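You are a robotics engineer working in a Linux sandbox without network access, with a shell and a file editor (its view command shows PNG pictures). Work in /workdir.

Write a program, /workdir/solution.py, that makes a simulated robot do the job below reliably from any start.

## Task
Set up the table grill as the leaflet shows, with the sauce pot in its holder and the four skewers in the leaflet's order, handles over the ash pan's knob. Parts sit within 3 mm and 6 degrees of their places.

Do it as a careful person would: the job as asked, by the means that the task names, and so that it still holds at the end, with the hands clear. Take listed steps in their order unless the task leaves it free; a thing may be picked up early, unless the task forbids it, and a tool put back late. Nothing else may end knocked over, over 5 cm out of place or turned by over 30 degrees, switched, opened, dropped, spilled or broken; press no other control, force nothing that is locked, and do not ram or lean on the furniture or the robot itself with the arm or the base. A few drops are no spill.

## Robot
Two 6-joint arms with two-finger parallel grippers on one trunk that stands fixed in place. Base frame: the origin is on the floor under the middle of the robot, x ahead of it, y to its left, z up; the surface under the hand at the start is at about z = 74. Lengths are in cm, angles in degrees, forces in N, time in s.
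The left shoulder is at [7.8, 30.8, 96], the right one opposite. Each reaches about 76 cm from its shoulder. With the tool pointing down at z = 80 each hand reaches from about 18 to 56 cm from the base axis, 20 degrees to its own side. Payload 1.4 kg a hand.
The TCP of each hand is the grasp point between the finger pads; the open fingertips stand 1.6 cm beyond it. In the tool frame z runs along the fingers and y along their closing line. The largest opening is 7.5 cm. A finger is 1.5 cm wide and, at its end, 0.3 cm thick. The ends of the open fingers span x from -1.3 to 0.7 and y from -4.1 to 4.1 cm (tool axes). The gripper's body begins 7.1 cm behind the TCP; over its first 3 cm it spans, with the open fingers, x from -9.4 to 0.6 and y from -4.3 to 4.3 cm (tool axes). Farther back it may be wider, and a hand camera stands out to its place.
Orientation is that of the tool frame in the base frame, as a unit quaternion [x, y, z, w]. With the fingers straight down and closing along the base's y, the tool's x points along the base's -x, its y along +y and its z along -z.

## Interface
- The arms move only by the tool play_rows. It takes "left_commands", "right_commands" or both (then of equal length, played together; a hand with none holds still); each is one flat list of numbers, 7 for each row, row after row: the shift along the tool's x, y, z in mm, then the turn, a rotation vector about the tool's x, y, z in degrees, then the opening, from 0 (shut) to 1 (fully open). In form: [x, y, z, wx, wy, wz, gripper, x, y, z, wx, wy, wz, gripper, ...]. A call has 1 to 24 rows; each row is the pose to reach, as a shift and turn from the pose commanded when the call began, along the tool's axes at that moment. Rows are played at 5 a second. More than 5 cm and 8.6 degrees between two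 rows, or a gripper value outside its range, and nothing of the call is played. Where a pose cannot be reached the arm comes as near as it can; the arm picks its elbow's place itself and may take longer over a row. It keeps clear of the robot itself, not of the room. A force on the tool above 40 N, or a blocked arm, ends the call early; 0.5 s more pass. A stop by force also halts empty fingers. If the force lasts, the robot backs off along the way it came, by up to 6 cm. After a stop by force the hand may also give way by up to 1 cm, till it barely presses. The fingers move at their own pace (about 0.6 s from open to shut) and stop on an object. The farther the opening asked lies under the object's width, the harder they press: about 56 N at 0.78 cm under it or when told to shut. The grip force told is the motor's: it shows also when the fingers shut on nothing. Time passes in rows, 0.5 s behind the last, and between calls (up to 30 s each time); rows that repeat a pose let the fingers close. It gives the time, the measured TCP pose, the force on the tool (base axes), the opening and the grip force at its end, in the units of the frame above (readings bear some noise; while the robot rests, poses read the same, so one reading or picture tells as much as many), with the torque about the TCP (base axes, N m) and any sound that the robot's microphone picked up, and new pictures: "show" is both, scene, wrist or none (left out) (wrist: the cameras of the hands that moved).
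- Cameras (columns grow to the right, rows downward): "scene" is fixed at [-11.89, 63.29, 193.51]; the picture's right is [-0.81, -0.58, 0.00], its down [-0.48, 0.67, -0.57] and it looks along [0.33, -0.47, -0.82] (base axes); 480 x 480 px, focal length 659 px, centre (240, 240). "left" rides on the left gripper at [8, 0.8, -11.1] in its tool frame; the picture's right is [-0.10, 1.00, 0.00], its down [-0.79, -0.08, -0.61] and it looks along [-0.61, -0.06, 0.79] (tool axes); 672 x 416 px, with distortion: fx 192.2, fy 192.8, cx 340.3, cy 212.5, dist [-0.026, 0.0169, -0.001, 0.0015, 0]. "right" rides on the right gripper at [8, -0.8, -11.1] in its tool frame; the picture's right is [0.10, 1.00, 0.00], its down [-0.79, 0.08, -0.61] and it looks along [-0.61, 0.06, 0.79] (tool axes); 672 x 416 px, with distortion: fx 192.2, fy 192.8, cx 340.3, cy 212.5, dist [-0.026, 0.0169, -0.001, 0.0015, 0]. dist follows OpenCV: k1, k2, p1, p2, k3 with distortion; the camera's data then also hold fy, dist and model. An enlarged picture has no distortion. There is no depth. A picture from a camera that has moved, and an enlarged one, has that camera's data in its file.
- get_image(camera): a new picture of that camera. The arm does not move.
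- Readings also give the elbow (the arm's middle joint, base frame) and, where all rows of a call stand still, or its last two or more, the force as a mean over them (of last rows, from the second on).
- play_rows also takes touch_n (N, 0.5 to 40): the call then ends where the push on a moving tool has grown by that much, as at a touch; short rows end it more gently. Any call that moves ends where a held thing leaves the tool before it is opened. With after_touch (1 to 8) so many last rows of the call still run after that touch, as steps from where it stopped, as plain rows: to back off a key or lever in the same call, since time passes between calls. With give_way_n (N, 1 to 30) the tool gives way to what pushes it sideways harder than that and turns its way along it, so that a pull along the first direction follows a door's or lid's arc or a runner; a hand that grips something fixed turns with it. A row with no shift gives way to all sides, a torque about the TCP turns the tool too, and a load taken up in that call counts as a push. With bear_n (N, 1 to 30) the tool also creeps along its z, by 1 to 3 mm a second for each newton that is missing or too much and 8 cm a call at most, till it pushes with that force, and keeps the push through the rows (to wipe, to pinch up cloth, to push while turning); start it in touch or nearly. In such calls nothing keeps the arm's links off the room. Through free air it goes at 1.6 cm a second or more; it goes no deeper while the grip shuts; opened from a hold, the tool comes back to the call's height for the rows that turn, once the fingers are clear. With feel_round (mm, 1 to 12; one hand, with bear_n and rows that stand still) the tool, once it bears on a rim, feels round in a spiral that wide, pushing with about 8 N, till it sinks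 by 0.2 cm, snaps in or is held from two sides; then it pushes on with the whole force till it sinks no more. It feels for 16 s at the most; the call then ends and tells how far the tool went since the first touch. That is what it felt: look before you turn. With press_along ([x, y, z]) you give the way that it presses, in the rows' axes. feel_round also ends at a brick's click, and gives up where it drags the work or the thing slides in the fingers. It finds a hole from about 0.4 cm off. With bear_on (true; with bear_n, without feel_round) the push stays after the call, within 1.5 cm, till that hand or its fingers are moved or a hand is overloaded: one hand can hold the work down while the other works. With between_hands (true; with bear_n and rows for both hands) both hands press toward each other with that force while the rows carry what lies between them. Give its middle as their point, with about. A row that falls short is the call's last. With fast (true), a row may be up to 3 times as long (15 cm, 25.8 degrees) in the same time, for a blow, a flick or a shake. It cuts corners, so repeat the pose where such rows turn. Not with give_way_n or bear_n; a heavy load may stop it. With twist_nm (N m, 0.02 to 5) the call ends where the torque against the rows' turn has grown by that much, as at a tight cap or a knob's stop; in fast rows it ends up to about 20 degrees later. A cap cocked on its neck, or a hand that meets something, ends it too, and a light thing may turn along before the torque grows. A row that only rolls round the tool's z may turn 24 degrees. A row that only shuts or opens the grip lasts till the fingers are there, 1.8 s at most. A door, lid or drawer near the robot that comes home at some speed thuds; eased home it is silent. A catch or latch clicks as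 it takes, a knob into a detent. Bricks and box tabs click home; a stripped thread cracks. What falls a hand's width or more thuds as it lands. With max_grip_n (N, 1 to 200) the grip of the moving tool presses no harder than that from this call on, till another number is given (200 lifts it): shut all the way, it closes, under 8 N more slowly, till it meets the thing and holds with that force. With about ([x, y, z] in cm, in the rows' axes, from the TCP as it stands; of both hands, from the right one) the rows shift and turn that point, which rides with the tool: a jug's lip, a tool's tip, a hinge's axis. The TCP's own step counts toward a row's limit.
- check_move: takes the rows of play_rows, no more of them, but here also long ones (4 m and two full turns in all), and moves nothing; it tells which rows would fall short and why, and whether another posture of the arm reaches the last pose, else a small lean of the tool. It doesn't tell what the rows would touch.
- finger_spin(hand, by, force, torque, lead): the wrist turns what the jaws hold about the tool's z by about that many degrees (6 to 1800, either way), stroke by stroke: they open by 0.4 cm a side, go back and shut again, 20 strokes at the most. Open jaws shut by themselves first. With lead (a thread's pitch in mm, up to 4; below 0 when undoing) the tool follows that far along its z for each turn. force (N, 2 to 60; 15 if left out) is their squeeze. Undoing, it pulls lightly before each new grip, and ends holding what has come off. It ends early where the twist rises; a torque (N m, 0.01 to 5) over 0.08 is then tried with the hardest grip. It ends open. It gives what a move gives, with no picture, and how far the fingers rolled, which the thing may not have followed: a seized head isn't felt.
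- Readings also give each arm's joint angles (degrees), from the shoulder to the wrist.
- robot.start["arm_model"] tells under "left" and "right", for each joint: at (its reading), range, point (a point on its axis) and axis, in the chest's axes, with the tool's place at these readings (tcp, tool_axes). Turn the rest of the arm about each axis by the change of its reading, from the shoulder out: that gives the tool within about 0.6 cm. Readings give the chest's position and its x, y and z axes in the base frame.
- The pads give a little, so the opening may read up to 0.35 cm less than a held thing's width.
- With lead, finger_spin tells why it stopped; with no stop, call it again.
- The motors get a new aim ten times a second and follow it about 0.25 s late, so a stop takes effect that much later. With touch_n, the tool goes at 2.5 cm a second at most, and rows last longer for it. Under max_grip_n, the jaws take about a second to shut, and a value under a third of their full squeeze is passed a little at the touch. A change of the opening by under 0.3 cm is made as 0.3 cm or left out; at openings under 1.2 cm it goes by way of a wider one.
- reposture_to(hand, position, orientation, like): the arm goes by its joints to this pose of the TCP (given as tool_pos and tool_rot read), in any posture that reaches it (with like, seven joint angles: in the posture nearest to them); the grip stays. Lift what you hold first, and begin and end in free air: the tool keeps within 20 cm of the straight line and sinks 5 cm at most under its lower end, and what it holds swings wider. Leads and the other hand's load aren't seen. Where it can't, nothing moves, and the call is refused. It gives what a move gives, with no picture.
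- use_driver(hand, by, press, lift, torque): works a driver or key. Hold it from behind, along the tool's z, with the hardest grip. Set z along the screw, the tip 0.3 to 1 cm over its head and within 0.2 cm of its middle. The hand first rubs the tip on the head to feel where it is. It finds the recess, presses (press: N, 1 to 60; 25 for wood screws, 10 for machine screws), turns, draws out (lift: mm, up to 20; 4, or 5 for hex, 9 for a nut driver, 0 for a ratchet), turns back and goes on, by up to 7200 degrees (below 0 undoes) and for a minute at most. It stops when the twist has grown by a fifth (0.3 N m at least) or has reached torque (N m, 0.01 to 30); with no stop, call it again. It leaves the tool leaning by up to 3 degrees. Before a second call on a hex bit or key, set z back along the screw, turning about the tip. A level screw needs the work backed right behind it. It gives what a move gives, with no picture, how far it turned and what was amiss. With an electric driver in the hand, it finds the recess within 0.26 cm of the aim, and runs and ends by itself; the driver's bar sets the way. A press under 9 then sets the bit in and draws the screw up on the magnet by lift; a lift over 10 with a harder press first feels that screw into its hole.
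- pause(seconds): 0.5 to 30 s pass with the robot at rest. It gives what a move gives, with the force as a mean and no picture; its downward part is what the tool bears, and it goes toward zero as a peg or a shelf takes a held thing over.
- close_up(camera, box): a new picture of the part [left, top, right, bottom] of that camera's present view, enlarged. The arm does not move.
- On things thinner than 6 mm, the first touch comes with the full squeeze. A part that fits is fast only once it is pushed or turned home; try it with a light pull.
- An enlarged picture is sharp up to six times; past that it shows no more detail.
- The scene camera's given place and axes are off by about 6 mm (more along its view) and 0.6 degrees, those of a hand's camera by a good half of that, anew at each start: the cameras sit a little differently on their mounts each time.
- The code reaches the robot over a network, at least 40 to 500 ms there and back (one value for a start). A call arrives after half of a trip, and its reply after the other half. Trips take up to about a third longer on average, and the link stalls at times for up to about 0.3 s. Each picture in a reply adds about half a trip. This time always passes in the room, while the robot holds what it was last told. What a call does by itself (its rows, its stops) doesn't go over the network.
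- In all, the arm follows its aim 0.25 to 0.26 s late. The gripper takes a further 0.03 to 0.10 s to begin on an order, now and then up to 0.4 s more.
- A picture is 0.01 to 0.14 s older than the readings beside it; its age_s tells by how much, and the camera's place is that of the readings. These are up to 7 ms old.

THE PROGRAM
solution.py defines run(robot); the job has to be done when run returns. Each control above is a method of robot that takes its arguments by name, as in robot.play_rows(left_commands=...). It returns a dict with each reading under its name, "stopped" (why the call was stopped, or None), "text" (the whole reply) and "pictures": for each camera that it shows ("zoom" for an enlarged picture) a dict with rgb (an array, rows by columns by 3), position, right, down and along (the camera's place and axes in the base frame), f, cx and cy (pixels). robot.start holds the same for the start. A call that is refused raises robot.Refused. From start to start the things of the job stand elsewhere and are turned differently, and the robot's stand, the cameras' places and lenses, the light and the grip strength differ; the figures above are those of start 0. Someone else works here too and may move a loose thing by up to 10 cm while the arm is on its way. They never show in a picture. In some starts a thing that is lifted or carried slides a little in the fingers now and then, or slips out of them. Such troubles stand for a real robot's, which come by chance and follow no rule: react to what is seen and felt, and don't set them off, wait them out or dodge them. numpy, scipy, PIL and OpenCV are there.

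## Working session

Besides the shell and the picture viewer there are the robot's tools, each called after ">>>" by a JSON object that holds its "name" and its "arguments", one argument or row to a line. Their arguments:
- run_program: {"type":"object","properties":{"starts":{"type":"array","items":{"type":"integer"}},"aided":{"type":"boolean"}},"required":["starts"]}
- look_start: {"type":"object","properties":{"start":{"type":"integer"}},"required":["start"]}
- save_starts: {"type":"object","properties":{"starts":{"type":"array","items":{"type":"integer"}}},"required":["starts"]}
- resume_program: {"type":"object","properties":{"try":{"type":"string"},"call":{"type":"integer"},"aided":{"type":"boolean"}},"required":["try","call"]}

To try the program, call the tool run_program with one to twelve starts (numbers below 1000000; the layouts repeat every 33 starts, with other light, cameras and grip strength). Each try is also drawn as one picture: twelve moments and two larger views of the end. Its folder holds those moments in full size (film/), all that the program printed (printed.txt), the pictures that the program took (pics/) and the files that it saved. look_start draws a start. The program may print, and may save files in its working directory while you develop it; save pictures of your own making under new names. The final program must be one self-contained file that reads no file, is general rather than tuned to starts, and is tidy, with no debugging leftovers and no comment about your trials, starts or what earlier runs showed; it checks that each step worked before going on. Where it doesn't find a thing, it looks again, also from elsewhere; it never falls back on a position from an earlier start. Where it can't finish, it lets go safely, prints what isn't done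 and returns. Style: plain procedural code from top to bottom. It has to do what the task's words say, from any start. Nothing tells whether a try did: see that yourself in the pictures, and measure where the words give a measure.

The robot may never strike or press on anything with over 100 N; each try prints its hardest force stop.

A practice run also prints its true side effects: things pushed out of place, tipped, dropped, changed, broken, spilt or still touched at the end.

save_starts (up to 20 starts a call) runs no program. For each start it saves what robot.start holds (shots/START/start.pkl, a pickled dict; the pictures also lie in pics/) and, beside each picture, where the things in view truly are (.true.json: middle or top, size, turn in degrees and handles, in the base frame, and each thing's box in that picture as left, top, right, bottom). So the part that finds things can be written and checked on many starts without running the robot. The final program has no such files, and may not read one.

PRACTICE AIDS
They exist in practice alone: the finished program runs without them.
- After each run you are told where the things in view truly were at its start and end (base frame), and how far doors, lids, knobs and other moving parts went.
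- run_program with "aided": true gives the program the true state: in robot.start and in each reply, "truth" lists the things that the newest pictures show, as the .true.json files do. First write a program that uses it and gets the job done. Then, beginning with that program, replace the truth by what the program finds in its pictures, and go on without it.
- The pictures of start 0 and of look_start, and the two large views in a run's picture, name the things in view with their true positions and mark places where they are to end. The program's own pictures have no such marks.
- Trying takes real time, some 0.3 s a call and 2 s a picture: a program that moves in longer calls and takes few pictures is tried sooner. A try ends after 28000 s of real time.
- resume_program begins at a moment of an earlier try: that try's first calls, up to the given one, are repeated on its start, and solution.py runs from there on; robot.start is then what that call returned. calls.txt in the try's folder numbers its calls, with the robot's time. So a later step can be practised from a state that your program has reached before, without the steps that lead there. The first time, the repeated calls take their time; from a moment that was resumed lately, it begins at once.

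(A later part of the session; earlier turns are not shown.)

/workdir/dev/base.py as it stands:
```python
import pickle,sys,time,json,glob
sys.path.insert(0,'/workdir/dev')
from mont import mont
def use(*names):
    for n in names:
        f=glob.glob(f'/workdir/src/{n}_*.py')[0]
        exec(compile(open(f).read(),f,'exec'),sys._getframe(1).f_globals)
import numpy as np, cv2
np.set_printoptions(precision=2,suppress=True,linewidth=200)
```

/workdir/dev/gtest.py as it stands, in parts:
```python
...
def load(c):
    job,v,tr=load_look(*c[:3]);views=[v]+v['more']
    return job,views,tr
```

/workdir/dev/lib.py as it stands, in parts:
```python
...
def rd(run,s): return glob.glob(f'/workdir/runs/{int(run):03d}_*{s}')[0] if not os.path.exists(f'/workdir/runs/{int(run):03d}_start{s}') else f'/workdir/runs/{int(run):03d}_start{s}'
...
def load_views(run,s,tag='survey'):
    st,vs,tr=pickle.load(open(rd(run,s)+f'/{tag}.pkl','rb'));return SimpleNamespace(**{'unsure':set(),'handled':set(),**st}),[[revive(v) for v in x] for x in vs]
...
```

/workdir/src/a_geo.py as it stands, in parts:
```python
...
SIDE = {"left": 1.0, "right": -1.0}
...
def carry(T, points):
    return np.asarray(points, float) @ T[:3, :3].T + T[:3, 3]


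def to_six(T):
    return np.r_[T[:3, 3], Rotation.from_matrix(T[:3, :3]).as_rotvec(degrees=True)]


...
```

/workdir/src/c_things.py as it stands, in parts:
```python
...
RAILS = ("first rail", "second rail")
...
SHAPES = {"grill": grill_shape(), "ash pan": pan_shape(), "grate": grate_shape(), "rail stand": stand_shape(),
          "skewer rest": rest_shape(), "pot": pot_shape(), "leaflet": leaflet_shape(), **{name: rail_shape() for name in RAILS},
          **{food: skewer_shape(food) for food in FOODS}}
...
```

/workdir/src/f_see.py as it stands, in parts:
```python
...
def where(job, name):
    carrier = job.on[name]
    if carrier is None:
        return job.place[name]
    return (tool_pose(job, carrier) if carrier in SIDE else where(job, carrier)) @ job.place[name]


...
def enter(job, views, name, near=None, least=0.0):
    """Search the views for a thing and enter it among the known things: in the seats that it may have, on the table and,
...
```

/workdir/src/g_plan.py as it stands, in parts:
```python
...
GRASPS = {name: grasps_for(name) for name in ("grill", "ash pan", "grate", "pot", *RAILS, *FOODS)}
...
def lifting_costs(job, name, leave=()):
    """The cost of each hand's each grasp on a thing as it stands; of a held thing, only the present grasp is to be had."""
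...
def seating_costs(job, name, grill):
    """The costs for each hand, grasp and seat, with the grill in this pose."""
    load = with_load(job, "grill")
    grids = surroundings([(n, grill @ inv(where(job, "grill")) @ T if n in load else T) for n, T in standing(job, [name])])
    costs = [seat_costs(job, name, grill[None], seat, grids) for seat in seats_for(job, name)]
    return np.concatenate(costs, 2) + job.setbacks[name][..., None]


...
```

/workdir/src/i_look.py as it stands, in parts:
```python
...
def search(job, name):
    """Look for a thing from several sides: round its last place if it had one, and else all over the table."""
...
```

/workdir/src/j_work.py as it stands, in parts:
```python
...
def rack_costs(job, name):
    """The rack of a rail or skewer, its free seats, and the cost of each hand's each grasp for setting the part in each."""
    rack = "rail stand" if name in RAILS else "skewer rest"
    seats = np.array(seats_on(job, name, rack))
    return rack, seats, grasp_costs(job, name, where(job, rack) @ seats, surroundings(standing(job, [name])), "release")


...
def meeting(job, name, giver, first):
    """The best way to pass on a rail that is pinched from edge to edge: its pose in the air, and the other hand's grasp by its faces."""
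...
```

```bash
cd /workdir && cat src/z_run.py src/c_things.py
```

```text
# ---------------------------------------------------------------- the job, step by step

MOST_STEPS, MOST_SETBACKS = 80, 18


def new_job(robot):
    """All that the program knows: of the things, of its hands and cameras, and of how far the job has come."""
    start = robot.start
    job = SimpleNamespace(robot=robot, reply=start, on={}, place={}, lost=set(), unsure=set(), handled=set(), on_edge={}, order=None,
                          table=None, views=[], wood={}, grasp={}, last_seen_at={}, travelled=set(SIDE), attempt=None, chores=0,
                          settled=set(), checked=set(), taken_from=None, steps_left=MOST_STEPS)
    job.placings = dict.fromkeys(THINGS, 0)
    job.setbacks = {name: np.zeros((2, len(grasps))) for name, grasps in GRASPS.items()}
    job.aim = {hand: read_pose(start, hand) for hand in SIDE}
    job.opening = {hand: 7.5 for hand in SIDE}
    job.error = {hand: np.zeros(12) for hand in SIDE}
    job.doubt = {hand: np.diag(ERROR_AT_FIRST ** 2) for hand in SIDE}
    start = {**start, "pictures": start.get("pictures") if start["t"] < 1 else {h: robot.get_image(camera=h)["pictures"][h] for h in SIDE}}  # TRACE
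    job.mount = {hand: inv(job.aim[hand]) @ given_pose(start["pictures"][hand]) for hand in SIDE}
    job.lens = {hand: {"f": shot["f"], "centre": np.array([shot["cx"], shot["cy"]]), "size": np.array(shot["rgb"].shape[1::-1])}
                for hand, shot in start["pictures"].items()}
    TRACE_START(job)
    return job


def find_all(job):
    """Find every thing, the part of the table that they surely have under them, and the skewers' order."""
    for sideways in (26, 14, 36):
        job.views = job.views or survey(job, sideways)
    if not job.views:
        raise RuntimeError("the grill is not to be found")
    for name in THINGS:
        if name not in job.place and not enter(job, job.views, name):
            search(job, name)
    corners = np.vstack([carry(where(job, name), SHAPES[name]["corners"]) for name in job.place if name not in ("leaflet", *FOODS)])
    job.table = corners[:, 0].min() - 2, corners[:, 0].max(), corners[:, 1].min() - 2, corners[:, 1].max() + 2
    job.order = read_order(job, job.views)
    job.views = []  # TRACE


def bring(job, name):
    """Take a part one step further toward its place."""
    for hand in SIDE:
        if held_by(job, hand) not in (None, name):
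            return put_away(job, hand)
    for food in FOODS[::-1]:
        if job.on[food] == "grill" and name in RAILS:
            return take_off(job, food)
    if job.on[name] in SIDE and job.grasp[job.on[name]]["edgewise"]:
        return pass_on(job, name)
    if job.on[name] is None and toppled(name, job.place[name]):
        return pick_toppled(job, name)
    if name == "ash pan" and job.on[name] == "grill":
        return push_pan(job)
    nearly = job.on[name] == "grill" and np.all(np.abs(misplacement(job, name)) < (0.8, 0.8, 0.5, 20))
    if nearly and (job.placings[name] % 3 or job.on_edge.get(name)):
        return straighten(job, name)
    if name == "ash pan" and job.on[name] is None and ready_grill(job, name):
        return None
    cost, hand, grasp, seat, spot = route(job, name)
    TRACE('bring', name, cost, hand, grasp["number"], spot is None)
    if np.isfinite(cost):
        pick(job, hand, name, grasp)
        if seat is None:
            return set_down(job, hand, spot)
        return slide_in_pan(job, hand, seat) if name == "ash pan" else lower_into(job, hand, "grill", seat)
    far = name == "grate" and job.on[name] is None and not np.isfinite(lifting_costs(job, name, ["grill"]).min())
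    if job.on[name] is None and not far and ready_grill(job, name):
        return None
    if name == "grate" and job.on[name] is None:
        return draw_grate(job)
    if job.on[name] not in ("grill", *SIDE):
        job.lost.update(with_load(job, job.on[name] or name))
    raise RuntimeError(f"the {name} cannot be brought to its place")


def inspect(job):
    """Look over the grill, so that a part that was disturbed after its placing is noticed and done again."""
    covered = ["grate"] * (RAILS[0] in job.settled) + list(RAILS) * (FOODS[0] in job.settled)
    parts = doubted = [name for name in PARTS if name in {"grate", *job.settled} and name not in covered]
    job.unsure.update(doubted)
    for turn in range(3):
        hand, T = viewpoint(job, carry(where(job, "grill"), (0, -3, 9)), turn)
        go(job, hand, T)
        seen = look(job, hand, ["grill", *doubted])
        doubted = [name for name in doubted if name not in seen]
        if set(doubted) <= {"ash pan"}:
            break
    for name in set(doubted) - {"ash pan"}:
        lose(job, name)
    job.settled -= {name for name in parts if not seated(job, name, 0.06)}
    TRACE('inspected', *[f'{name[:5]} {misplacement(job, name)}' for name in PARTS if job.on[name] == "grill"])


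def next_step(job):
    """Do the next thing that the job needs. Returns whether there was one."""
    if job.order is None:
        find_all(job)
    job.settled -= job.lost - set(with_load(job, "grill"))
    job.settled -= {name for name in RAILS if not seated(job, name, 0.2) and "grill" not in job.lost}
    name = next((name for name in PARTS if name not in job.settled), None)
    TRACE_STATE(job, name)
    needed = ("grill", *RACKS, *PARTS) if name == "ash pan" else ("grill", job.on.get(name), name)
    lost = [thing for thing in needed if thing in job.lost]
    if lost:
        search(job, lost[0])
    elif name not in job.checked and (name in (FOODS[0], None) or name == "grate" and job.on[name] == "grill"):
        inspect(job)
        job.checked.add(name)
    elif name and seated(job, name):
        job.settled.add(name)
    elif name:
        job.checked -= {"grate", None}
        bring(job, name)
        TRACE('done', name, misplacement(job, name) if job.on[name] == "grill" else None)
    else:
        return False
    return True


def recover(job):
    """After a setback: mark the grasp that was tried, let the grill go, draw both hands up and put a troublesome load down."""
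    if job.attempt:
        name, hand, number = job.attempt
        job.setbacks[name][list(SIDE).index(hand), number] += 2
    for name in set(PARTS) - job.settled:
        job.placings[name] += job.on.get(name) == "grill"
    for hand in SIDE:
        if held_by(job, hand) == "grill":
            let_go(job, hand, None, resting(where(job, "grill")))
        if tool_pose(job, hand)[2, 3] < TABLE + 20:
            glide(job, hand, shift(0, 0, 5) @ tool_pose(job, hand), 0.4)
        if held_by(job, hand) and not job.attempt:
            put_away(job, hand)


def clear_hand(job, hand):
    """Leave a hand empty and out of the way."""
    if held_by(job, hand) and not tried(job, put_away, hand) and held_by(job, hand):
        lay_down(job, hand)
    stand_by(job, hand)


def tried(job, action, *arguments, **options):
    """Run an action and tell whether it went through; a setback is printed."""
    try:
        action(job, *arguments, **options)
    except (RuntimeError, ValueError, LookupError, job.robot.Refused) as setback:
        print("Setback:", setback)
        TRACE('TROUBLE', setback, '' if isinstance(setback, RuntimeError) else __import__('traceback').format_exc())
        return False
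    return True


def work(job):
    while job.steps_left > 0:
        job.attempt, job.steps_left = None, job.steps_left - 1
        if not next_step(job):
            return


def run(robot):
    job = new_job(robot)
    TRACE_RESUME(job)
    for _ in range(MOST_SETBACKS):
        if tried(job, work):
            break
        tried(job, recover)
    for hand in sorted(SIDE, key=lambda hand: held_by(job, hand) is None):
        tried(job, clear_hand, hand)
    undone = [name for name in PARTS if name not in job.settled]
    print("Not in place: " + ", ".join(undone) if undone else "The grill is set up.")

# ---------------------------------------------------------------- the things of the job, each in its own frame

def grill_shape():
    """Origin on the table under the box; x toward the pot's holder, the slot for the ash pan on the -y side."""
    parts = [("red", box(-11, 11, -6.5, 6.5, 1.12, 1.4)), ("red", box(-11, 11, 6.13, 6.5, 1.4, 9.2)),
             ("red", box(-7.75, 7.75, -6.5, -6.13, 3.88, 9.2)),
             ("black", rod(16, 0, 2.8, 4.6, 5.72, sides=28)), ("black", box(11, 13.4, -0.97, 0.97, 4.1, 4.8))]
    rings = [rod(16, 0, 2.52, 4.6, 5.72, sides=28)]
    for s in (-1, 1):
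        parts += [("red", box(s * 10.63, s * 11, -6.13, 6.13, 1.4, 9.2)), ("red", box(s * 7.75, s * 11, -6.5, -6.13, 1.4, 9.2)),
                  ("black", box(s * 7.75, s * 10.63, -6.13, 6.13, 1.4, 4.58))]
        parts += [("black", rod(s * 11.8, y, 0.9, 6.66, 9.2, sides=16)) for y in (-5, 5)]
        rings += [rod(s * 11.8, y, 0.63, 6.66, 9.2, sides=12) for y in (-5, 5)]
    return make_shape(parts, rings)


def pan_shape():
    """Origin at the foot of the front plate's back; the tray runs along +y, the knob along -y."""
    rim = [(-7.55, 0), (7.55, 0), (7.55, 11.1), (6.65, 12), (-6.65, 12), (-7.55, 11.1)]
    parts = [("steel", box(-8.4, 8.4, -0.3, 0, 0, 2.8)), ("steel", prism(rim, 0, 0.35)),
             ("brown", box(-1.28, 1.28, -3.28, -0.3, 0.6, 2.4))]
    return make_shape(parts + [("steel", wall(rim[i - 1], rim[i], 0.26, 0.35, 1.78)) for i in range(6)])


def grate_shape():
    parts = [("black", box(-9.65, 9.65, -0.37, 0.37, 0, 0.42)), ("black", box(-1.95, 1.95, -0.35, 0.35, 0.42, 3.18))]
    for s in (-1, 1):
        parts += [("black", box(-10.2, 10.2, s * 5.05, s * 5.8, 0, 0.42)), ("black", box(s * 9.65, s * 10.2, -5.05, 5.05, 0, 0.42))]
    parts += [("black", box(x - 0.28, x + 0.28, -5.05, 5.05, 0, 0.42)) for x in 1.805 * np.arange(-4.5, 5)]
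    return make_shape(parts, step=0.6)


def notched_plate(half, foot, top, y):
    """The solids of an upright plate with four notches for skewers."""
    floor = top - 1.42
    solids = [prism([(-half, foot), (half, foot), (half, floor), (-half, floor)], y - 0.15, y + 0.15, 1)]
    for k in range(5):
        a, b = (k - 2.5) * 4.8, (k - 1.5) * 4.8
        outline = [(a + 0.5, floor), (a + 0.5, top - 0.77), (a + 1.09, top)] if k else [(-half, floor), (-half, top)]
        outline += [(b - 1.09, top), (b - 0.5, top - 0.77), (b - 0.5, floor)] if k < 4 else [(half, top), (half, floor)]
        solids.append(prism(outline, y - 0.15, y + 0.15, 1))
    return [("mirror", solid) for solid in solids]


def rail_shape():
    """Origin midway between the lower ends of its two pins."""
    return make_shape(notched_plate(11.8, 2.82, 5.98, 0) + [("mirror", solid) for x in (-11.8, 11.8) for solid in
                      (rod(x, 0, 0.38, 0.4, 6, sides=12), rod(x, 0, 0.38, 0.4, 0, scale=0.5, sides=12))])


def stand_shape():
    holes = [rod(x, y, 0.52, 0, 2, sides=12) for x in (-11.8, 11.8) for y in (-2.2, 2.2)]
    return make_shape([("brown", box(-13.5, 13.5, -3.4, 3.4, 0, 2))], holes)


def rest_shape():
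    return make_shape([("brown", box(-11.38, 11.38, -6, 6, 0, 1.25))]
                      + notched_plate(11.38, 1.25, 4.57, -5) + notched_plate(11.38, 1.25, 4.57, 5))


def pot_shape():
    return make_shape([("blue", rod(0, 0, 2.1, 0, 4.35, scale=2.47 / 2.1, sides=32))])


def skewer_shape(food):
    """Origin in the middle of the food; the blade lies flat and points along +y."""
    parts = [("handle", rod(0, 0, 0.8, -14.13, -7.9, 1, sides=16)), ("mirror", box(-0.35, 0.35, -7.5, 7.6, -0.1, 0.1))]
    parts += [("handle", rod(0, 0, 0.8, a, b, 1, 0.75, sides=16)) for a, b in ((-14.13, -14.53), (-7.9, -7.5))]
    if food == "maize":
        parts.append(("yellow", rod(0, 0, 1.45, -3.92, 3.92, 1, sides=16)))
    if food == "cheese":
        parts.append(("cream", box(-1.3, 1.3, -3.88, 3.88, -0.9, 0.9)))
    if food == "pepper":
        parts += [("green", box(-1.15, 1.15, y - 0.72, y + 0.72, -1.15, 1.15)) for y in 2.06 * np.arange(-1.5, 2)]
    if food == "sausage":
        for y in (-1.95, 1.95):
            parts += [("red", rod(0, 0, 1.37, y - 1.05, y + 1.05, 1, sides=16))]
            parts += [("red", rod(0, 0, 1.37, y + s * 1.05, y + s * 1.94, 1, 0.63, sides=16)) for s in (-1, 1)]
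    return make_shape(parts)


BLADE = make_shape([("mirror", box(-0.35, 0.35, a, b, -0.12, 0.12)) for a, b in ((-7.5, -3.9), (3.9, 7.6))], step=0.15)
BOARD = shift(0, -9.65, 0) @ spin(0, -28)


def leaflet_shape():
    """Origin under the middle of its easel; the board faces -y, and BOARD is the frame of its printed face."""
    shape = make_shape([("paper", carry(BOARD, box(-21, 21, 0, 0.3, 0, 29.7)))], step=0.8)
    shape["bulk"] = [box(-21, 21, 2.33 * k - 9.65, 9.65, 0, 4.4 * k + 4.4) for k in range(6)]
    return shape


FOODS = ("sausage", "maize", "pepper", "cheese")
SLOTS = (-7.2, -2.4, 2.4, 7.2)
RAILS = ("first rail", "second rail")
RACKS = ("rail stand", "skewer rest")
THINGS = ("grill", "ash pan", *RACKS, "grate", "pot", "leaflet", *RAILS, *FOODS)
SHAPES = {"grill": grill_shape(), "ash pan": pan_shape(), "grate": grate_shape(), "rail stand": stand_shape(),
          "skewer rest": rest_shape(), "pot": pot_shape(), "leaflet": leaflet_shape(), **{name: rail_shape() for name in RAILS},
          **{food: skewer_shape(food) for food in FOODS}}


def finger_solids(opening, grow=0.0):
    """The two fingers in the tool's frame; each cut gives z, the front's x, the back's x and the thickness."""
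    cuts = [(1.55 + grow, 0.52, -0.65, 0.25), (0.6, 0.52, -1.56, 0.45), (-1, 0.62, -2.65, 0.6), (-2.5, 0.79, -3.57, 0.98),
            (-4, 0.94, -4.59, 1.45), (-5.5, 1.1, -7.1, 1.9), (-6.9, 1.1, -10, 2.7)]
    inner, solids = opening / 2 - grow, []
    for s in (-1, 1):
        rings = [[(front + grow, s * inner, z), (back - grow, s * inner, z), (back - grow, s * (inner + 0.2 + 2 * grow), z),
                  (front + grow, s * (inner + thick + 2 * grow), z)] for z, front, back, thick in cuts]
        solids += [np.array(rings[i:i + 2]) for i in range(len(cuts) - 1)]
    return solids


def hand_solids(opening, grow=0.0):
    return finger_solids(opening, grow) + [box(-9.6, 1.0, -4.5, 4.5, -9.3, -6.9), rod(-4.4, 0, 3.2, -27, -9.3, sides=8)]


CAMERA_SOLIDS = [box(7.7, 9.9, -2, 2, -13.2, -11), box(-1.5, 7.7, -1.2, 1.2, -13.2, -11.6)]


def fingertips_shape():
    """The ends of the open fingers; black as they are, only their outline shows."""
    shape = make_shape([("black", solid) for k, solid in enumerate(finger_solids(7.5)) if k % 6 < 4], step=0.2)
    ends = shape["points"][:, 2] > -3.9
    return {**shape, **{key: shape[key][ends] for key in ("points", "runs", "lengths", "n1", "n2")}, "sharp": np.zeros(ends.sum(), bool)}
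```

```bash
cd /workdir && cat > /tmp/w.py <<'EOF'
from lib import *
import re
for s,name in ((338,RAILS[1]),(343,RAILS[1]),(340,RAILS[0]),(341,RAILS[0]),(342,RAILS[0])):
    L=open(rd(45,s)+'/trace.txt').read();c=int(re.search(r'\[(\d+) [^\n]*TROUBLE dropped '+name,L).group(1))
    n=min(int(f.split('search')[-1][:-4]) for f in glob.glob(rd(45,s)+'/search*.pkl') if int(f.split('search')[-1][:-4])>c)
    st,vs,tr=pickle.load(open(rd(45,s)+f'/search{n}.pkl','rb'));job,vs=load_views(45,s,f'search{n}');v=vs[0][0]
    ok=enter(job,[v],name,where(job,name));T=where(job,name)
    print(s,n,ok,job.on[name],carry(T,SHAPES[name]['middle']).round(1),'tilt %.0f'%np.degrees(np.arccos(T[2,2])), 'grill',to_six(where(job,'grill')).round(1), 'stand',to_six(where(job,'rail stand')).round(1), {k:job.on[k] for k in RAILS})
    L=lifting_costs(job,name)
    seating, racking = seating_costs(job, name, where(job, "grill")), rack_costs(job, name)[2]
    print(' seating',[np.flatnonzero(np.isfinite(seating[h].min(1))).tolist() for h in (0,1)],'racking',[np.flatnonzero(np.isfinite(racking[h].min(1))).tolist() for h in (0,1)])
    for side,k in np.argwhere(np.isfinite(L)):
        m=meeting(job,name,list(SIDE)[side],GRASPS[name][k])
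        print('   ',side,k,round(L[side,k],1),GRASPS[name][k]['pose'][0,3].round(1),m[0])
print([(g['number'],g['pose'][0,3].round(1)) for g in GRASPS[RAILS[0]]])
EOF
dev/py /tmp/w.py; for s in 338 343; do grep -n -A14 "TROUBLE dropped second" runs/045_start$s/trace.txt | cut -c1-200; done
```

```text
338 382 True None [50.3 33.5 76.9] tilt 91 grill [ 45.9  -9.   74.    0.   -0.  -63.8] stand [51.2 34.7 74.   0.   0.  11. ] {'first rail': 'grill', 'second rail': None}
 seating [[4, 5, 15, 16, 21, 22, 32, 33], []] racking [[1, 2, 3, 4, 5, 8, 9, 10, 12, 13, 14, 15, 16, 18, 19, 20, 21, 22, 25, 26, 27, 29, 30, 31, 32, 33], []]
    0 34 0.0 -4.8 inf
    0 35 0.4 -5.1 inf
    0 36 0.8 -5.4 inf
    0 47 0.4 4.5 inf
    0 48 0.8 4.2 inf
343 353 True None [51.7 31.6 76.3] tilt 83 grill [ 46.2  -0.9  73.9   0.1   0.3 -65.9] stand [ 56.6  35.   74.    0.2  -0.1 169.3] {'first rail': 'grill', 'second rail': None}
 seating [[2, 3, 4, 5, 10, 14, 15, 16, 20, 21, 22, 27, 30, 31, 32, 33], []] racking [[1, 2, 3, 4, 5, 9, 10, 13, 14, 15, 16, 19, 20, 21, 22, 26, 27, 29, 30, 31, 32, 33], []]
    0 38 0.4 -4.5 inf
    0 39 0.8 -4.2 inf
    0 49 0.0 4.8 inf
    0 50 0.4 5.1 inf
    0 51 0.8 5.4 inf
340 308 True None [54.8 25.7 77.1] tilt 108 grill [ 47.9 -17.4  73.9   0.1   0.2 -63.2] stand [55.8 26.7 74.1  0.1 -0.   0.4] {'first rail': None, 'second rail': 'rail stand'}
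 seating [[4, 5, 32, 33], [0, 1, 2, 3, 4, 5, 6, 7, 8, 9, 10, 11, 12, 13, 14, 15, 16, 17, 18, 19, 20, 21, 22, 23, 24, 25, 26, 27, 28, 29, 30, 31, 32, 33]] racking [[1, 2, 3, 4, 5, 9, 10, 13, 14, 15, 16, 19, 20, 21, 22, 26, 27, 29, 30, 31, 32, 33], []]
    0 49 2.0 4.8 -2.7621340961180714
    0 50 2.4 5.1 -3.1704027966143755
    0 51 2.8 5.4 -3.4952709980098238
341 516 True None [52.7 26.8 76.5] tilt 99 grill [ 50.1 -16.4  73.9  -0.    0.2 -63.1] stand [53.7 28.3 74.1 -0.   0.1  0.6] {'first rail': None, 'second rail': 'rail stand'}
 seating [[4, 5, 16, 22, 32, 33], [0, 1, 2, 3, 4, 5, 6, 7, 8, 9, 10, 11, 12, 13, 14, 15, 16, 17, 18, 19, 20, 21, 22, 23, 24, 25, 26, 27, 28, 29, 30, 31, 32, 33]] racking [[1, 2, 3, 4, 5, 9, 10, 13, 14, 15, 16, 19, 20, 21, 22, 26, 27, 29, 30, 31, 32, 33], []]
    0 38 2.4 -4.5 -3.4176788448414266
    0 39 2.8 -4.2 -3.4952709980098238
342 408 True None [45.3 35.4 74.6] tilt 83 grill [ 48.1  -0.6  73.9   0.1   0.1 -69.8] stand [44.9 42.7 74.   0.1 -0.   6.7] {'first rail': None, 'second rail': 'rail stand'}
 seating [[2, 3, 4, 5, 10, 14, 15, 16, 20, 21, 22, 27, 30, 31, 32, 33], [0, 3, 4, 5, 6, 9, 10, 11, 14, 15, 16, 17, 20, 21, 22, 23, 26, 27, 28, 31, 32, 33]] racking [[0, 1, 2, 3, 4, 5, 7, 8, 9, 10, 12, 13, 14, 15, 16, 18, 19, 20, 21, 22, 24, 25, 26, 27, 28, 29, 30, 31, 32, 33], []]
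[(0, np.float64(-4.8)), (1, np.float64(-4.8)), (2, np.float64(-4.8)), (3, np.float64(-4.8)), (4, np.float64(-4.8)), (5, np.float64(-4.8)), (6, np.float64(-4.8)), (7, np.float64(-4.8)), (8, np.float64(-4.8)), (9, np.float64(-4.8)), (10, np.float64(-4.8)), (11, np.float64(0.0)), (12, np.float64(0.0)), (13, np.float64(0.0)), (14, np.float64(0.0)), (15, np.float64(0.0)), (16, np.float64(0.0)), (17, np.float64(0.0)), (18, np.float64(0.0)), (19, np.float64(0.0)), (20, np.float64(0.0)), (21, np.float64(0.0)), (22, np.float64(0.0)), (23, np.float64(4.8)), (24, np.float64(4.8)), (25, np.float64(4.8)), (26, np.float64(4.8)), (27, np.float64(4.8)), (28, np.float64(4.8)), (29, np.float64(4.8)), (30, np.float64(4.8)), (31, np.float64(4.8)), (32, np.float64(4.8)), (33, np.float64(4.8)), (34, np.float64(-4.8)), (35, np.float64(-5.1)), (36, np.float64(-5.4)), (37, np.float64(-4.8)), (38, np.float64(-4.5)), (39, np.float64(-4.2)), (40, np.float64(-4.8)), (41, np.float64(-5.1)), (42, np.float64(-5.4)), (43, np.float64(-4.8)), (44, np.float64(-4.5)), (45, np.float64(-4.2)), (46, np.float64(4.8)), (47, np.float64(4.5)), (48, np.float64(4.2)), (49, np.float64(4.8)), (50, np.float64(5.1)), (51, np.float64(5.4)), (52, np.float64(4.8)), (53, np.float64(4.5)), (54, np.float64(4.2)), (55, np.float64(4.8)), (56, np.float64(5.1)), (57, np.float64(5.4))]
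291:[375 919 1229] TROUBLE dropped second rail 
292-[376 924 1234] STATE second rail
293-[382 936 1245]   register 0 0.75 [ 0.17  0.24 -0.51  0.22 -0.49 -1.77]
294-[382 936 1246]   locate second rail share 0.15 colour 0.50 length 1466 [52.17 33.13 74.5 ] 17
295-[382 936 1246]   locate second rail share 0.55 colour 0.50 length 1713 [51.13 38.12 74.41] 11
296-[382 936 1246]   locate second rail share 0.53 colour 0.50 length 836 [50.84 -6.22 80.99] -62
297-[382 936 1249]   toppled [-1.5  -1.49 -1.47 -1.47 -1.46 -1.44 -1.36 -1.3  -1.24 -1.18 -1.18 -1.18 -1.16 -1.15 -1.15 -1.09 -1.06 -0.98 -0.93 -0.9  -0.88 -0.87 -0.86 -0.85]
298-[382 936 1249]   locate second rail share 0.82 colour 0.50 length 1929 [49.74 36.34 76.8 ] 10
299-[382 936 1249]   locate second rail share 0.81 colour 0.50 length 1777 [49.49 36.15 75.81] 10
300-[382 936 1249]   locate second rail share 0.82 colour 0.50 length 1922 [49.59 36.41 77.47] 9
301-[382 936 1249]   locate second rail share 0.80 colour 0.50 length 1635 [49.58 36.05 75.4 ] 9
302-[382 936 1249] STATE second rail
303-[382 936 1250] bring second rail inf left 0 edgewise
304-[382 936 1250] TROUBLE the second rail lies where it cannot be grasped 
305-[382 936 1250] STATE second rail
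263:[346 940 1202] TROUBLE dropped second rail 
264-[347 945 1207] STATE second rail
265-[353 956 1221]   register 0 0.76 [-0.23  0.13  0.06  0.73  0.78 -0.1 ]
266-[353 956 1222]   locate second rail share 0.46 colour 0.50 length 1285 [57.23 38.08 74.43] 169
267-[353 956 1222]   locate second rail share 0.26 colour 0.50 length 1398 [55.64 32.56 74.35] 165
268-[353 956 1222]   locate second rail share 0.45 colour 0.50 length 1244 [51.24  1.85 80.81] -64
269-[353 956 1227]   toppled [-1.65 -1.64 -1.64 -1.61 -1.61 -1.58 -1.55 -1.37 -1.36 -1.35 -1.35 -1.32 -1.27 -1.23 -1.22 -1.22 -1.2  -1.04 -1.04 -1.03 -1.02 -0.98 -0.95 -0.93]
270-[353 956 1227]   locate second rail share 0.87 colour 0.50 length 2191 [50.89 28.75 75.9 ] 163
271-[353 956 1227]   locate second rail share 0.83 colour 0.50 length 1675 [50.98 28.9  75.19] 162
272-[353 956 1227]   locate second rail share 0.87 colour 0.50 length 2258 [50.84 28.7  76.46] 163
273-[353 956 1228]   locate second rail share 0.83 colour 0.50 length 2027 [50.96 29.13 74.73] 162
274-[353 956 1228] STATE second rail
275-[353 956 1228] bring second rail inf left 0 edgewise
276-[353 956 1228] TROUBLE the second rail lies where it cannot be grasped 
277-[353 956 1228] STATE second rail
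```

```bash
cd /workdir && cat src/f_see.py
```

```text
# ---------------------------------------------------------------- what is known of the things, and how views improve it
#
# job.on[name] is what carries a thing: None for the table, another thing or a hand; job.place[name] is its pose on that.
# A view holds the pictures that a hand took from one pose, with the pose that the tool is thought to have had.

def where(job, name):
    carrier = job.on[name]
    if carrier is None:
        return job.place[name]
    return (tool_pose(job, carrier) if carrier in SIDE else where(job, carrier)) @ job.place[name]


def put(job, name, carrier, place):
    job.on[name], job.place[name] = carrier, place


def with_load(job, name):
    """A thing and all that it carries."""
    return [name] + [n for other in job.on if job.on[other] == name for n in with_load(job, other)]


def resting(T):
    return flat(T[0, 3], T[1, 3], yaw_of(T))


def lose(job, name):
    """Note that a thing is no longer where it was thought to be; it is to be sought round that place."""
    put(job, name, None, resting(where(job, name)))
    job.lost.update(with_load(job, name))
    job.unsure.add(name)


def blockers_of(job, view, leave=()):
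    return [(view["cover"], view["tool"])] + [(SHAPES[n], where(job, n)) for n in job.place if n not in leave and n not in job.lost]


def slack_of(job, name, doubt=1.0):
    """How far a thing may lie from where it is thought to be: along, then about, its own axes or those of its hand."""
    if job.on[name] in SIDE and name == "grate":
        return np.array([0.1, 0.003, 0.1, 0.1, 0.7, 0.1])
    if job.on[name] in SIDE:
        return np.array([0.15, 0.03, 0.15, 0.3, 1.0, 0.3]) * max(doubt, 0.5)
    if name == "ash pan" and job.on[name]:
        return np.array([0.1, 0.4 if name in job.unsure else 0.05, 0.01, 0.02, 0.02, 0.5])
    if name in job.unsure and (job.on[name] or name in FOODS) or job.on[name] is None and job.place[name][2, 2] < 0.998:
        return np.array([0.4, 0.4, 0.3, 2, 2, 2])
    if job.on[name] == "grill":
        return np.array([0.02, 0.02, 0.02, 0.1, 0.1, 0.1])
    doubt = 1.0 if name in job.unsure else doubt
    if name in FOODS:
        return np.array((0.3, 0.5, 0.05, 0.3, 0.2, 2) if job.on[name] else (0.5, 0.5, 0.2, 2, 2, 3)) * doubt
    if name in RAILS:
        return np.array([0.15, 0.15, 0.03, 0.3, 0.05, 0.7]) * doubt
    return np.array([0.5, 0.5, 0.02, 0.05, 0.05, 0.05 if name == "pot" else 2]) * doubt


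def match(job, views, names, spreads, start=None, slack=None):
    """Fit the views' tools and the named things to the pictures; start and slack give other first guesses and ties."""
    poses = {name: where(job, name) for name in job.place}
    poses.update({k: view["tool"] for k, view in enumerate(views)})
    hands = {view["hand"]: k for k, view in enumerate(views)}
    poses.update({name: poses[hands[hand]] @ job.place[name] for name, hand in job.on.items() if hand in hands})
    ties = [(None, k, view["guess"], view["slack"]) for k, view in enumerate(views)]
    for name, carrier in job.on.items():
        sigma = (slack or {}).get(name, slack_of(job, name))
        if carrier in hands:
            ties.append((name, hands[carrier], inv(job.place[name]), sigma))
        else:
            ties.append((None, name, poses[name], sigma) if carrier in SIDE else (carrier, name, job.place[name], sigma))
    solid = [n for n in job.place if n not in job.lost]
    sightings = [(picture, k, name, SHAPES[name], [(view["cover"], k)] + [(SHAPES[n], n) for n in solid if n != name])
                 for k, view in enumerate(views) for picture in view["pictures"] for name in names if name != view.get("ignore")]
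    return fit({**poses, **(start or {})}, ties, sightings, spreads)


def adopt(job, views, poses, names):
    hands = {view["hand"]: k for k, view in enumerate(views)}
    for k, view in enumerate(views):
        view["tool"] = poses[k]
    for name in names:
        carrier = hands.get(job.on[name], job.on[name])
        if carrier not in SIDE:
            job.place[name] = poses[name] if carrier is None else inv(poses[carrier]) @ poses[name]


def specks_of(name, count, halo=0):
    """Points spread through the coloured parts of a thing, others on the wood around it, and their colours' numbers."""
    rng, shape = np.random.default_rng(0), SHAPES[name]
    handles = [("handle", rod(x, 3.3, 0.79, -14.5, -7.53, 1)) for x in SLOTS * 6] if name == "skewer rest" and halo else []
    parts = [(list(COLOURS).index(colour), solid.reshape(-1, 3)) for colour, solid in shape["parts"] + handles if colour in COLOURS]
    parts = parts or [(list(COLOURS).index("brown"), solid.reshape(-1, 3)) for _, solid in shape["parts"]]
    areas = np.array([np.prod(np.sort(np.ptp(corners, axis=0))[1:]) for _, corners in parts])
    chosen = [parts[k] for k in np.searchsorted(np.cumsum(areas), (np.arange(count) + 0.5) / count * areas.sum())]
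    points = [rng.dirichlet(np.full(len(corners), 1.5 / len(corners))) @ corners for _, corners in chosen]
    for angle in np.arange(halo) * 2 * np.pi / max(halo, 1):
        way = np.array([np.cos(angle), np.sin(angle), 0])
        points.append(shape["middle"] * [1, 1, 0] + way / np.abs(way / (np.ptp(shape["corners"], axis=0) / 2 + 3)).max())
    return np.array(points), np.array([colour for colour, _ in chosen] + [len(COLOURS) - 1] * halo)


def colour_share(job, views, name, T):
    """How much of the thing's visible surface has the right colour, for the worst of its main colours."""
    if name in RAILS:
        return 0.5
    points, colours = specks_of(name, 150)
    points, total, count = carry(T, points), np.zeros(len(COLOURS)), np.full(len(COLOURS), 2.0)
    for view in views:
        camera = view["tool"] @ view["pictures"][0]["mount"]
        clear = ~hidden(camera[:3, 3], points, blockers_of(job, view, [name]))
        seen = carry(inv(camera), points)
        for picture in view["pictures"]:
            shown = clear & in_frame(picture, seen)
            scores = colour_scores(picture, colour_maps(picture, job.wood[view["hand"]]), seen[shown], colours[shown])
            total += np.bincount(colours[shown], scores, len(COLOURS))
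            count += np.bincount(colours[shown], None, len(COLOURS))
    return (total / count)[np.bincount(colours, None, len(COLOURS)) > 36].min()


def in_camera(camera, poses, points, directions=False):
    V = (inv(camera) @ poses).astype(np.float32)
    return points.astype(np.float32) @ V[:, :3, :3].transpose(0, 2, 1) + (0 if directions else V[:, None, :3, 3])


def flats(xs, ys, yaws, z=TABLE):
    """All poses with these places and turns."""
    x, y, yaw = (a.ravel() for a in np.meshgrid(xs, ys, np.radians(yaws), indexing="ij"))
    T = np.tile(shift(0, 0, z), (len(x), 1, 1))
    T[:, 0, 0], T[:, 0, 1], T[:, 1, 0], T[:, 1, 1], T[:, 0, 3], T[:, 1, 3] = np.cos(yaw), -np.sin(yaw), np.sin(yaw), np.cos(yaw), x, y
    return T


def best_apart(poses, scores, count, distance, angle):
    """The numbers of the best poses, leaving out those that are close to a better one."""
    chosen, scores = [], scores.copy()
    for _ in range(min(count, len(poses))):
        chosen.append(scores.argmax())
        T = poses[chosen[-1]]
        alike = np.einsum("nij,ij->n", poses[:, :3, :3], T[:3, :3]) > 1 + 2 * np.cos(np.radians(angle))
        scores[alike & (np.linalg.norm(poses[:, :3, 3] - T[:3, 3], axis=1) < distance)] = -np.inf
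    return chosen


def colour_votes(job, views, name, poses, count, halo=0):
    """For each pose of a thing, how well the pictures' colours agree where nothing known is in the way."""
    points, colours = specks_of(name, count, halo)
    votes = np.zeros(len(poses))
    for view in views:
        for picture in view["pictures"]:
            camera = view["tool"] @ picture["mount"]
            maps = colour_maps(picture, job.wood[view["hand"]])
            if ("open", name) not in picture:
                u, v = np.meshgrid(np.linspace(0, picture["size"][0], 84), np.linspace(0, picture["size"][1], 52))
                rays = np.c_[(np.c_[u.ravel(), v.ravel()] - picture["centre"]) / picture["f"], np.ones(u.size)] @ camera[:3, :3].T
                far = (camera[2, 3] - TABLE - 5) / np.maximum(-rays[:, 2], 0.2)
                shut = hidden(camera[:3, 3], camera[:3, 3] + rays * far[:, None], blockers_of(job, view, with_load(job, name)))
                picture["open", name] = np.pad(cv2.resize(1 - shut.reshape(u.shape).astype(np.float32), np.array(maps.shape[:0:-1]) - 2), 1)
            maps = (maps - 0.2) * picture["open", name]
            for i in range(0, len(poses), 20000):
                votes[i:i + 20000] += colour_scores(picture, maps, in_camera(camera, poses[i:i + 20000], points), colours).mean(1)
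    return votes


def edge_votes(job, views, name, poses, level):
    """For poses of a thing that lie close together, how well its edges meet those of the pictures."""
    shape, votes = SHAPES[name], np.zeros(len(poses))
    for view in views:
        camera = view["tool"] @ view["pictures"][0]["mount"]
        blockers = blockers_of(job, view, [name])
        shown = [edges_in_view(picture, camera, shape, poses[len(poses) // 2], blockers) for picture in view["pictures"]]
        stride = 1 + sum(map(len, shown)) // 150
        for picture, index in zip(view["pictures"], shown):
            index = index[::stride]
            seen, runs = in_camera(camera, poses, shape["points"][index]), in_camera(camera, poses, shape["runs"][index], True)
            votes += (edge_scores(picture, level, seen, runs) - 0.08) @ shape["lengths"][index] * stride / shape["outline"]
    return votes


def nudged(T, reach, turn, count=7):
    """Poses round T that are shifted along the table and turned about the upright."""
    steps = np.linspace(-1, 1, count)
    return shift(*T[:3, 3]) @ flats(steps * reach, steps * reach, steps * turn, 0) @ pose(T[:3, :3])


def candidates(job, views, name, seeds, depths=(0,)):
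    """The likeliest poses of a thing near the seeds; depths are shifts along the line of sight to try as well."""
    others = relief(standing(job, [name, *job.lost]))
    seeds = seeds[np.mean(under(others, in_camera(np.eye(4), seeds, specks_of(name, 16)[0])) > TABLE + 0.1, 1) < 0.15]
    votes = colour_votes(job, views, name, seeds, 16, 8)
    seeds = seeds[np.argsort(-votes)[:4000]]
    eye = (views[0]["tool"] @ views[0]["pictures"][0]["mount"])[:3, 3]
    found = []
    for seed in seeds[best_apart(seeds, colour_votes(job, views, name, seeds, 100, 40), 12, 3.0, 25)]:
        tried = []
        for depth in depths:
            T = shift(*unit(seed[:3, 3] - eye) * depth) @ seed
            for reach, turn, level in ((2.4, 12, 2), (0.8, 4, 1)):
                poses = nudged(T, reach, turn)
                votes = 2 * edge_votes(job, views, name, poses, level) + colour_votes(job, views, name, poses, 60)
                T = poses[votes.argmax()]
            tried.append((votes.max(), T, pose(T[:3, :3], [*T[:2, 3], seed[2, 3]])))
        found.append(max(tried, key=lambda trial: trial[0]))
    votes, poses, resting = map(np.array, zip(*found))
    return [(poses[k], resting[k]) for k in best_apart(poses, votes, 3, 1.0, 8)]


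def propped_candidates(job, views, name, near):
    """The likeliest poses near a place for a fallen thing that leans on what stands there."""
    leans = [spin(0, a) for a in (-32, -16, 0, 16, 32)] if name in FOODS else [spin(axis, a) for axis in (0, 1) for a in (-24, -9, 9, 24)]
    seeds = np.concatenate([table_seeds(job, name, near) @ lean for lean in leans])
    points = in_camera(np.eye(4), seeds, SKIN[name][::2])
    ground = under(relief(standing(job, [name, *job.lost])), points)
    lift = (ground - points[..., 2]).max(1, keepdims=True)
    seeds[:, 2, 3] += lift[:, 0]
    seeds = seeds[np.any((ground > TABLE + 0.1) & (points[..., 2] + lift < ground + 1.5), 1)]
    seeds = seeds[np.argsort(-colour_votes(job, views, name, seeds, 16))[:4000]]
    rng, middle, found = np.random.default_rng(0), shift(*SHAPES[name]["middle"]), []
    for T in seeds[best_apart(seeds, colour_votes(job, views, name, seeds, 100), 8, 2.5, 18)]:
        for size, level in ((1.0, 2), (0.7, 2), (0.5, 2), (0.35, 1), (0.2, 1)):
            steps = rng.normal(0, size, (301, 6)) * [1, 1, 1, 7, 7 * (name not in FOODS), 7] * (np.arange(301) != 150)[:, None]
            poses = T @ middle @ np.array([from_six(step) for step in steps]) @ inv(middle)
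            votes = 2 * edge_votes(job, views, name, poses, level) + colour_votes(job, views, name, poses, 60)
            T = poses[votes.argmax()]
        found.append((votes.max(), T))
    return [(T, T) for _, T in sorted(found, key=lambda trial: -trial[0])[:3]]


def face_votes(views, name, poses, level, stride):
    """For poses of a rail that lies on its side, how well the outline of its upper face meets the pictures' edges."""
    shape, votes = SHAPES[name], np.zeros(len(poses))
    points, runs = (shape[key][shape["sharp"] & (np.abs(shape["points"][:, 1] - 0.15) < 0.01)][::stride] for key in ("points", "runs"))
    for view, i in itertools.product(views, range(0, len(poses), 20000)):
        camera, some = view["tool"] @ view["pictures"][0]["mount"], poses[i:i + 20000]
        seen, along = in_camera(camera, some, points), in_camera(camera, some, runs, True)
        votes[i:i + 20000] += sum(edge_scores(picture, level, seen, along).mean(1) for picture in view["pictures"])
    return votes


def toppled_candidates(job, views, name, near):
    """The likeliest poses near a place for a rail that lies flat or leans on something. It mirrors all colours, so its edges must tell."""
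    steps, lying = np.arange(-14, 14.1, 0.7), [spin(0, 90 + a) @ shift(0, 0, -3) for a in (0, -15, 15, -32, 32)]
    spots = flats(near[0, 3] + steps, near[1, 3] + steps, yaw_of(near) + np.r_[-40:41:5, 140:221:5])
    heights, seeds = relief(standing(job, [name, *job.lost])), []
    for k, lean in enumerate(lying):
        points = in_camera(np.eye(4), spots @ lean, SKIN[name][::2])
        ground = under(heights, points)
        lift = (ground - points[..., 2]).max(1)
        propped = np.any((ground > TABLE + 0.1) & (points[..., 2] + lift[:, None] < ground + 0.7), 1)
        seeds.append((spots @ lean + np.multiply.outer(lift, shift(0, 0, 1) - np.eye(4)))[propped | (k == 0)])
    seeds = np.concatenate(seeds)
    seeds = seeds[np.argsort(-face_votes(views, name, seeds, 2, 3))[:5000]]
    rng, middle, found = np.random.default_rng(0), shift(*SHAPES[name]["middle"]), []
    for T in seeds[best_apart(seeds, face_votes(views, name, seeds, 2, 1), 24, 1.5, 10)]:
        for size, level in ((0.4, 2), (0.3, 1), (0.2, 1), (0.1, 1)):
            steps = rng.normal(0, size, (200, 6)) * [1.5, 0.5, 1, 8, 4, 2] * (np.arange(200) > 0)[:, None]
            poses = T @ middle @ np.array([from_six(step) for step in steps]) @ inv(middle)
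            votes = face_votes(views, name, poses, level, 1)
            T = poses[votes.argmax()]
        found.append((votes.max(), T))
    TRACE('  toppled', np.array(sorted(-v for v, _ in found)))
    return [(T, T) for _, T in sorted(found, key=lambda trial: -trial[0])[:4]]


def locate(job, views, name, guesses, carrier=None):
    """The guesses that the pictures bear out, each with its mark and the fitted poses.

    Each guess is a pose that the pictures suggest and the nearest pose in which the thing could rest.
    """
    trials, known = [], (dict(job.on), dict(job.place))
    for T, resting in guesses:
        put(job, name, carrier, resting if carrier is None else inv(where(job, carrier)) @ resting)
        start = {n: T @ inv(resting) @ where(job, n) for n in with_load(job, name)}
        poses, shares = match(job, views, [name], (0.8, 0.8, 0.6, 0.5, 0.4, 0.3, 0.2, 0.2), start)
        share, length = shares.get(name, (0, 0))
        colour = colour_share(job, [{**view, "tool": poses[k]} for k, view in enumerate(views)], name, poses[name])
        TRACE('  locate', name, 'share %.2f colour %.2f length %d' % (share, colour, length), poses[name][:3, 3], '%.0f' % yaw_of(poses[name]))
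        mark = share + 0.5 * colour + 0.15 * np.log(share * length / SHAPES[name]["outline"] / 10 + 1e-6)
        legible = name == "leaflet" and best_reading(views, poses[name])[0] < 3
        if name == "leaflet": TRACE('  legible', best_reading(views, poses[name]))
        least = 0.54 if name in RAILS else 0.45 if name == "skewer rest" else 0.5
        if legible or share > least and colour > 0.25 and length > (400 if name in ("leaflet", *RAILS) else 100):
            trials.append(SimpleNamespace(mark=mark + legible, share=share, poses=poses, base=carrier))
    job.on, job.place = known
    return trials


def steadied(views, doubt=1.0):
    return [{**view, "guess": view["tool"], "slack": np.repeat([0.2, 0.5], 3) * doubt, "ignore": None} for view in views]


def table_seeds(job, name, near=None):
    """Poses in which a thing may stand or lie on the table, anywhere or near a known place; the leaflet stands behind the rest."""
    xs, ys = np.arange(20, 90, 1.5), np.arange(-84, 50, 1.5)
    if near is not None:
        xs, ys = xs[np.abs(xs - near[0, 3]) < 16], ys[np.abs(ys - near[1, 3]) < 16]
    if name == "leaflet":
        others = [where(job, other)[1, 3] for other in job.place]
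        return flats(np.arange(54, 100, 2.0), np.arange(min(others) - 16, max(others) + 1, 2.0), np.arange(-135, -44, 9))
    yaws = [0] if name == "pot" else np.arange(0, 180 if name in ("grate", "rail stand") else 360, 15)
    return flats(xs, ys, yaws, TABLE + (1.4 if name in FOODS else 0))


def anchor(job, views):
    """Correct the hands' first views by the grill; it tells how each camera stands to the table and to the other one."""
    found = []
    for view in views:
        guesses = candidates(job, [view], "grill", table_seeds(job, "grill"), (-6, -3, 0, 3, 6))
        guesses += [(T @ spin(2, 180), resting @ spin(2, 180)) for T, resting in guesses[:1]]
        marked = [(trial.mark, trial.poses) for trial in locate(job, [view], "grill", guesses)]
        found.append((max(marked + [(0, None)], key=lambda pair: pair[0]), view))
    (_, best), _ = max(found, key=lambda pair: pair[0][0])
    good = []
    for (mark, poses), view in found:
        if mark > 0.8:
            same = min((best["grill"] @ spin(2, a) for a in (0, 180)), key=lambda T: gap(T, poses["grill"])[1])
            if np.all(np.array(gap(same, poses["grill"])) < (12, 15)):
                put(job, "grill", None, best["grill"])
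                view["tool"] = same @ inv(poses["grill"]) @ poses[0]
                good.append(view)
    return good


def plainly_seen(share, length):
    """Whether enough of a thing's edges are matched to trust its fitted pose; a mere glimpse may fit in the wrong place."""
    return share > 0.5 and length > 600


def improve(job, views, spreads=(0.5, 0.4, 0.3, 0.2)):
    poses, shares = match(job, views, [name for name in job.place if name not in job.lost], spreads)
    adopt(job, views, poses, [name for name in shares if plainly_seen(*shares[name])])


def seats_on(job, name, base):
    """The free poses in which the grill, the rail stand or the skewer rest can bear a part."""
    tipped = ((0, 0), (1.8, 0), (3.6, 0), (4.6, 14), (6.2, 12.5), (7.8, 10))
    seats = {("ash pan", "grill"): [shift(0, -6.5, 1.4) @ spin(0, tilt) @ shift(0, -out, 0) for out, tilt in tipped],
             ("grate", "grill"): [shift(0, 0, 4.58) @ spin(2, a) for a in (0, 180)],
             ("pot", "grill"): [shift(16, 0, 5.0) @ spin(2, a) for a in range(0, 360, 30)],
             ("rail", "grill"): [shift(0, y, 7.0) @ spin(2, a) for y in (-5, 5) for a in (0, 180)],
             ("rail", "rail stand"): [shift(0, y, 0.4) @ spin(2, a) for y in (-2.2, 2.2) for a in (0, 180)],
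             ("skewer", "grill"): [shift(x, 0, 11.8) for x in SLOTS],
             ("skewer", "skewer rest"): [spin(2, a) @ shift(x, 0, 3.3) for x in SLOTS for a in (0, 180)]}
    kind, alike = ("rail", RAILS) if name in RAILS else ("skewer", FOODS) if name in FOODS else (name, ())
    taken = [job.place[n][:3, 3] for n in alike if n != name and job.on.get(n) == base]
    return [T for T in seats.get((kind, base), []) if all(np.linalg.norm(T[:3, 3] - p) > 2 for p in taken)]


def enter(job, views, name, near=None, least=0.0):
    """Search the views for a thing and enter it among the known things: in the seats that it may have, on the table and,
    once it has been handled, leaning on others. A rack or the grill looks much alike from both sides and is taken to face as it did."""
    trials, steady = [], steadied(views)
    for base in RACKS + ("grill",) * (name in job.handled):
        if base in job.place and seats_on(job, name, base):
            seats = where(job, base) @ np.array(seats_on(job, name, base))
            if name in RAILS:
                seats = seats[::2]
            else:
                seats = seats[np.argsort(-colour_votes(job, views, name, seats, 100))[:6 if name == "ash pan" else 2]]
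            trials += locate(job, steady, name, zip(seats, seats), base)
    fallen = name in job.handled and near is not None and name in ("ash pan", "grate", *FOODS)
    if name not in RAILS and (not trials or fallen and max(trial.share for trial in trials) < 0.7):
        known = [(near, near)] * (name in RACKS and near is not None)
        trials += locate(job, steady, name, known + candidates(job, views, name, table_seeds(job, name, near)))
    if fallen and not any(trial.share > 0.7 for trial in trials):
        trials += locate(job, steady, name, propped_candidates(job, views, name, near))
    if name in RAILS and name in job.handled and near is not None and not any(trial.share > 0.72 for trial in trials):
        trials += locate(job, steady, name, toppled_candidates(job, views, name, near))
    trials = [trial for trial in trials if trial.share > least]
    if trials:
        best = max(trials, key=lambda trial: trial.mark)
        T = best.poses[name] if best.base is None else inv(best.poses[best.base]) @ best.poses[name]
        turned = name in (*RACKS, "grill") and name in job.place and gap(T, job.place[name])[1] > 90
        put(job, name, best.base, T @ spin(2, 180 * turned))
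        job.lost.discard(name)
        improve(job, views)
    return bool(trials)


def learn_wood(job, view):
    """The table's colour as this hand's camera shows it."""
    points, found = flats(np.arange(34, 64, 1.0), np.arange(-60, 20, 1.0), [0])[:, :3, 3], []
    for picture in view["pictures"]:
        seen = carry(inv(view["tool"] @ picture["mount"]), points)
        pixels = project(picture, seen[in_frame(picture, seen)])
        found += list(tints(sample(picture["tones"][0], pixels[None]))[0]) if len(pixels) else []
    found = np.array(found)
    middle = np.median(found, 0)
    for width in (2.0, 1.5, 1.0, 1.0):
        middle = np.median(found[np.all(np.abs(found - middle) < width * np.array([0.3, 0.05, 0.05]), 1)], 0)
    job.wood[view["hand"]] = middle
```

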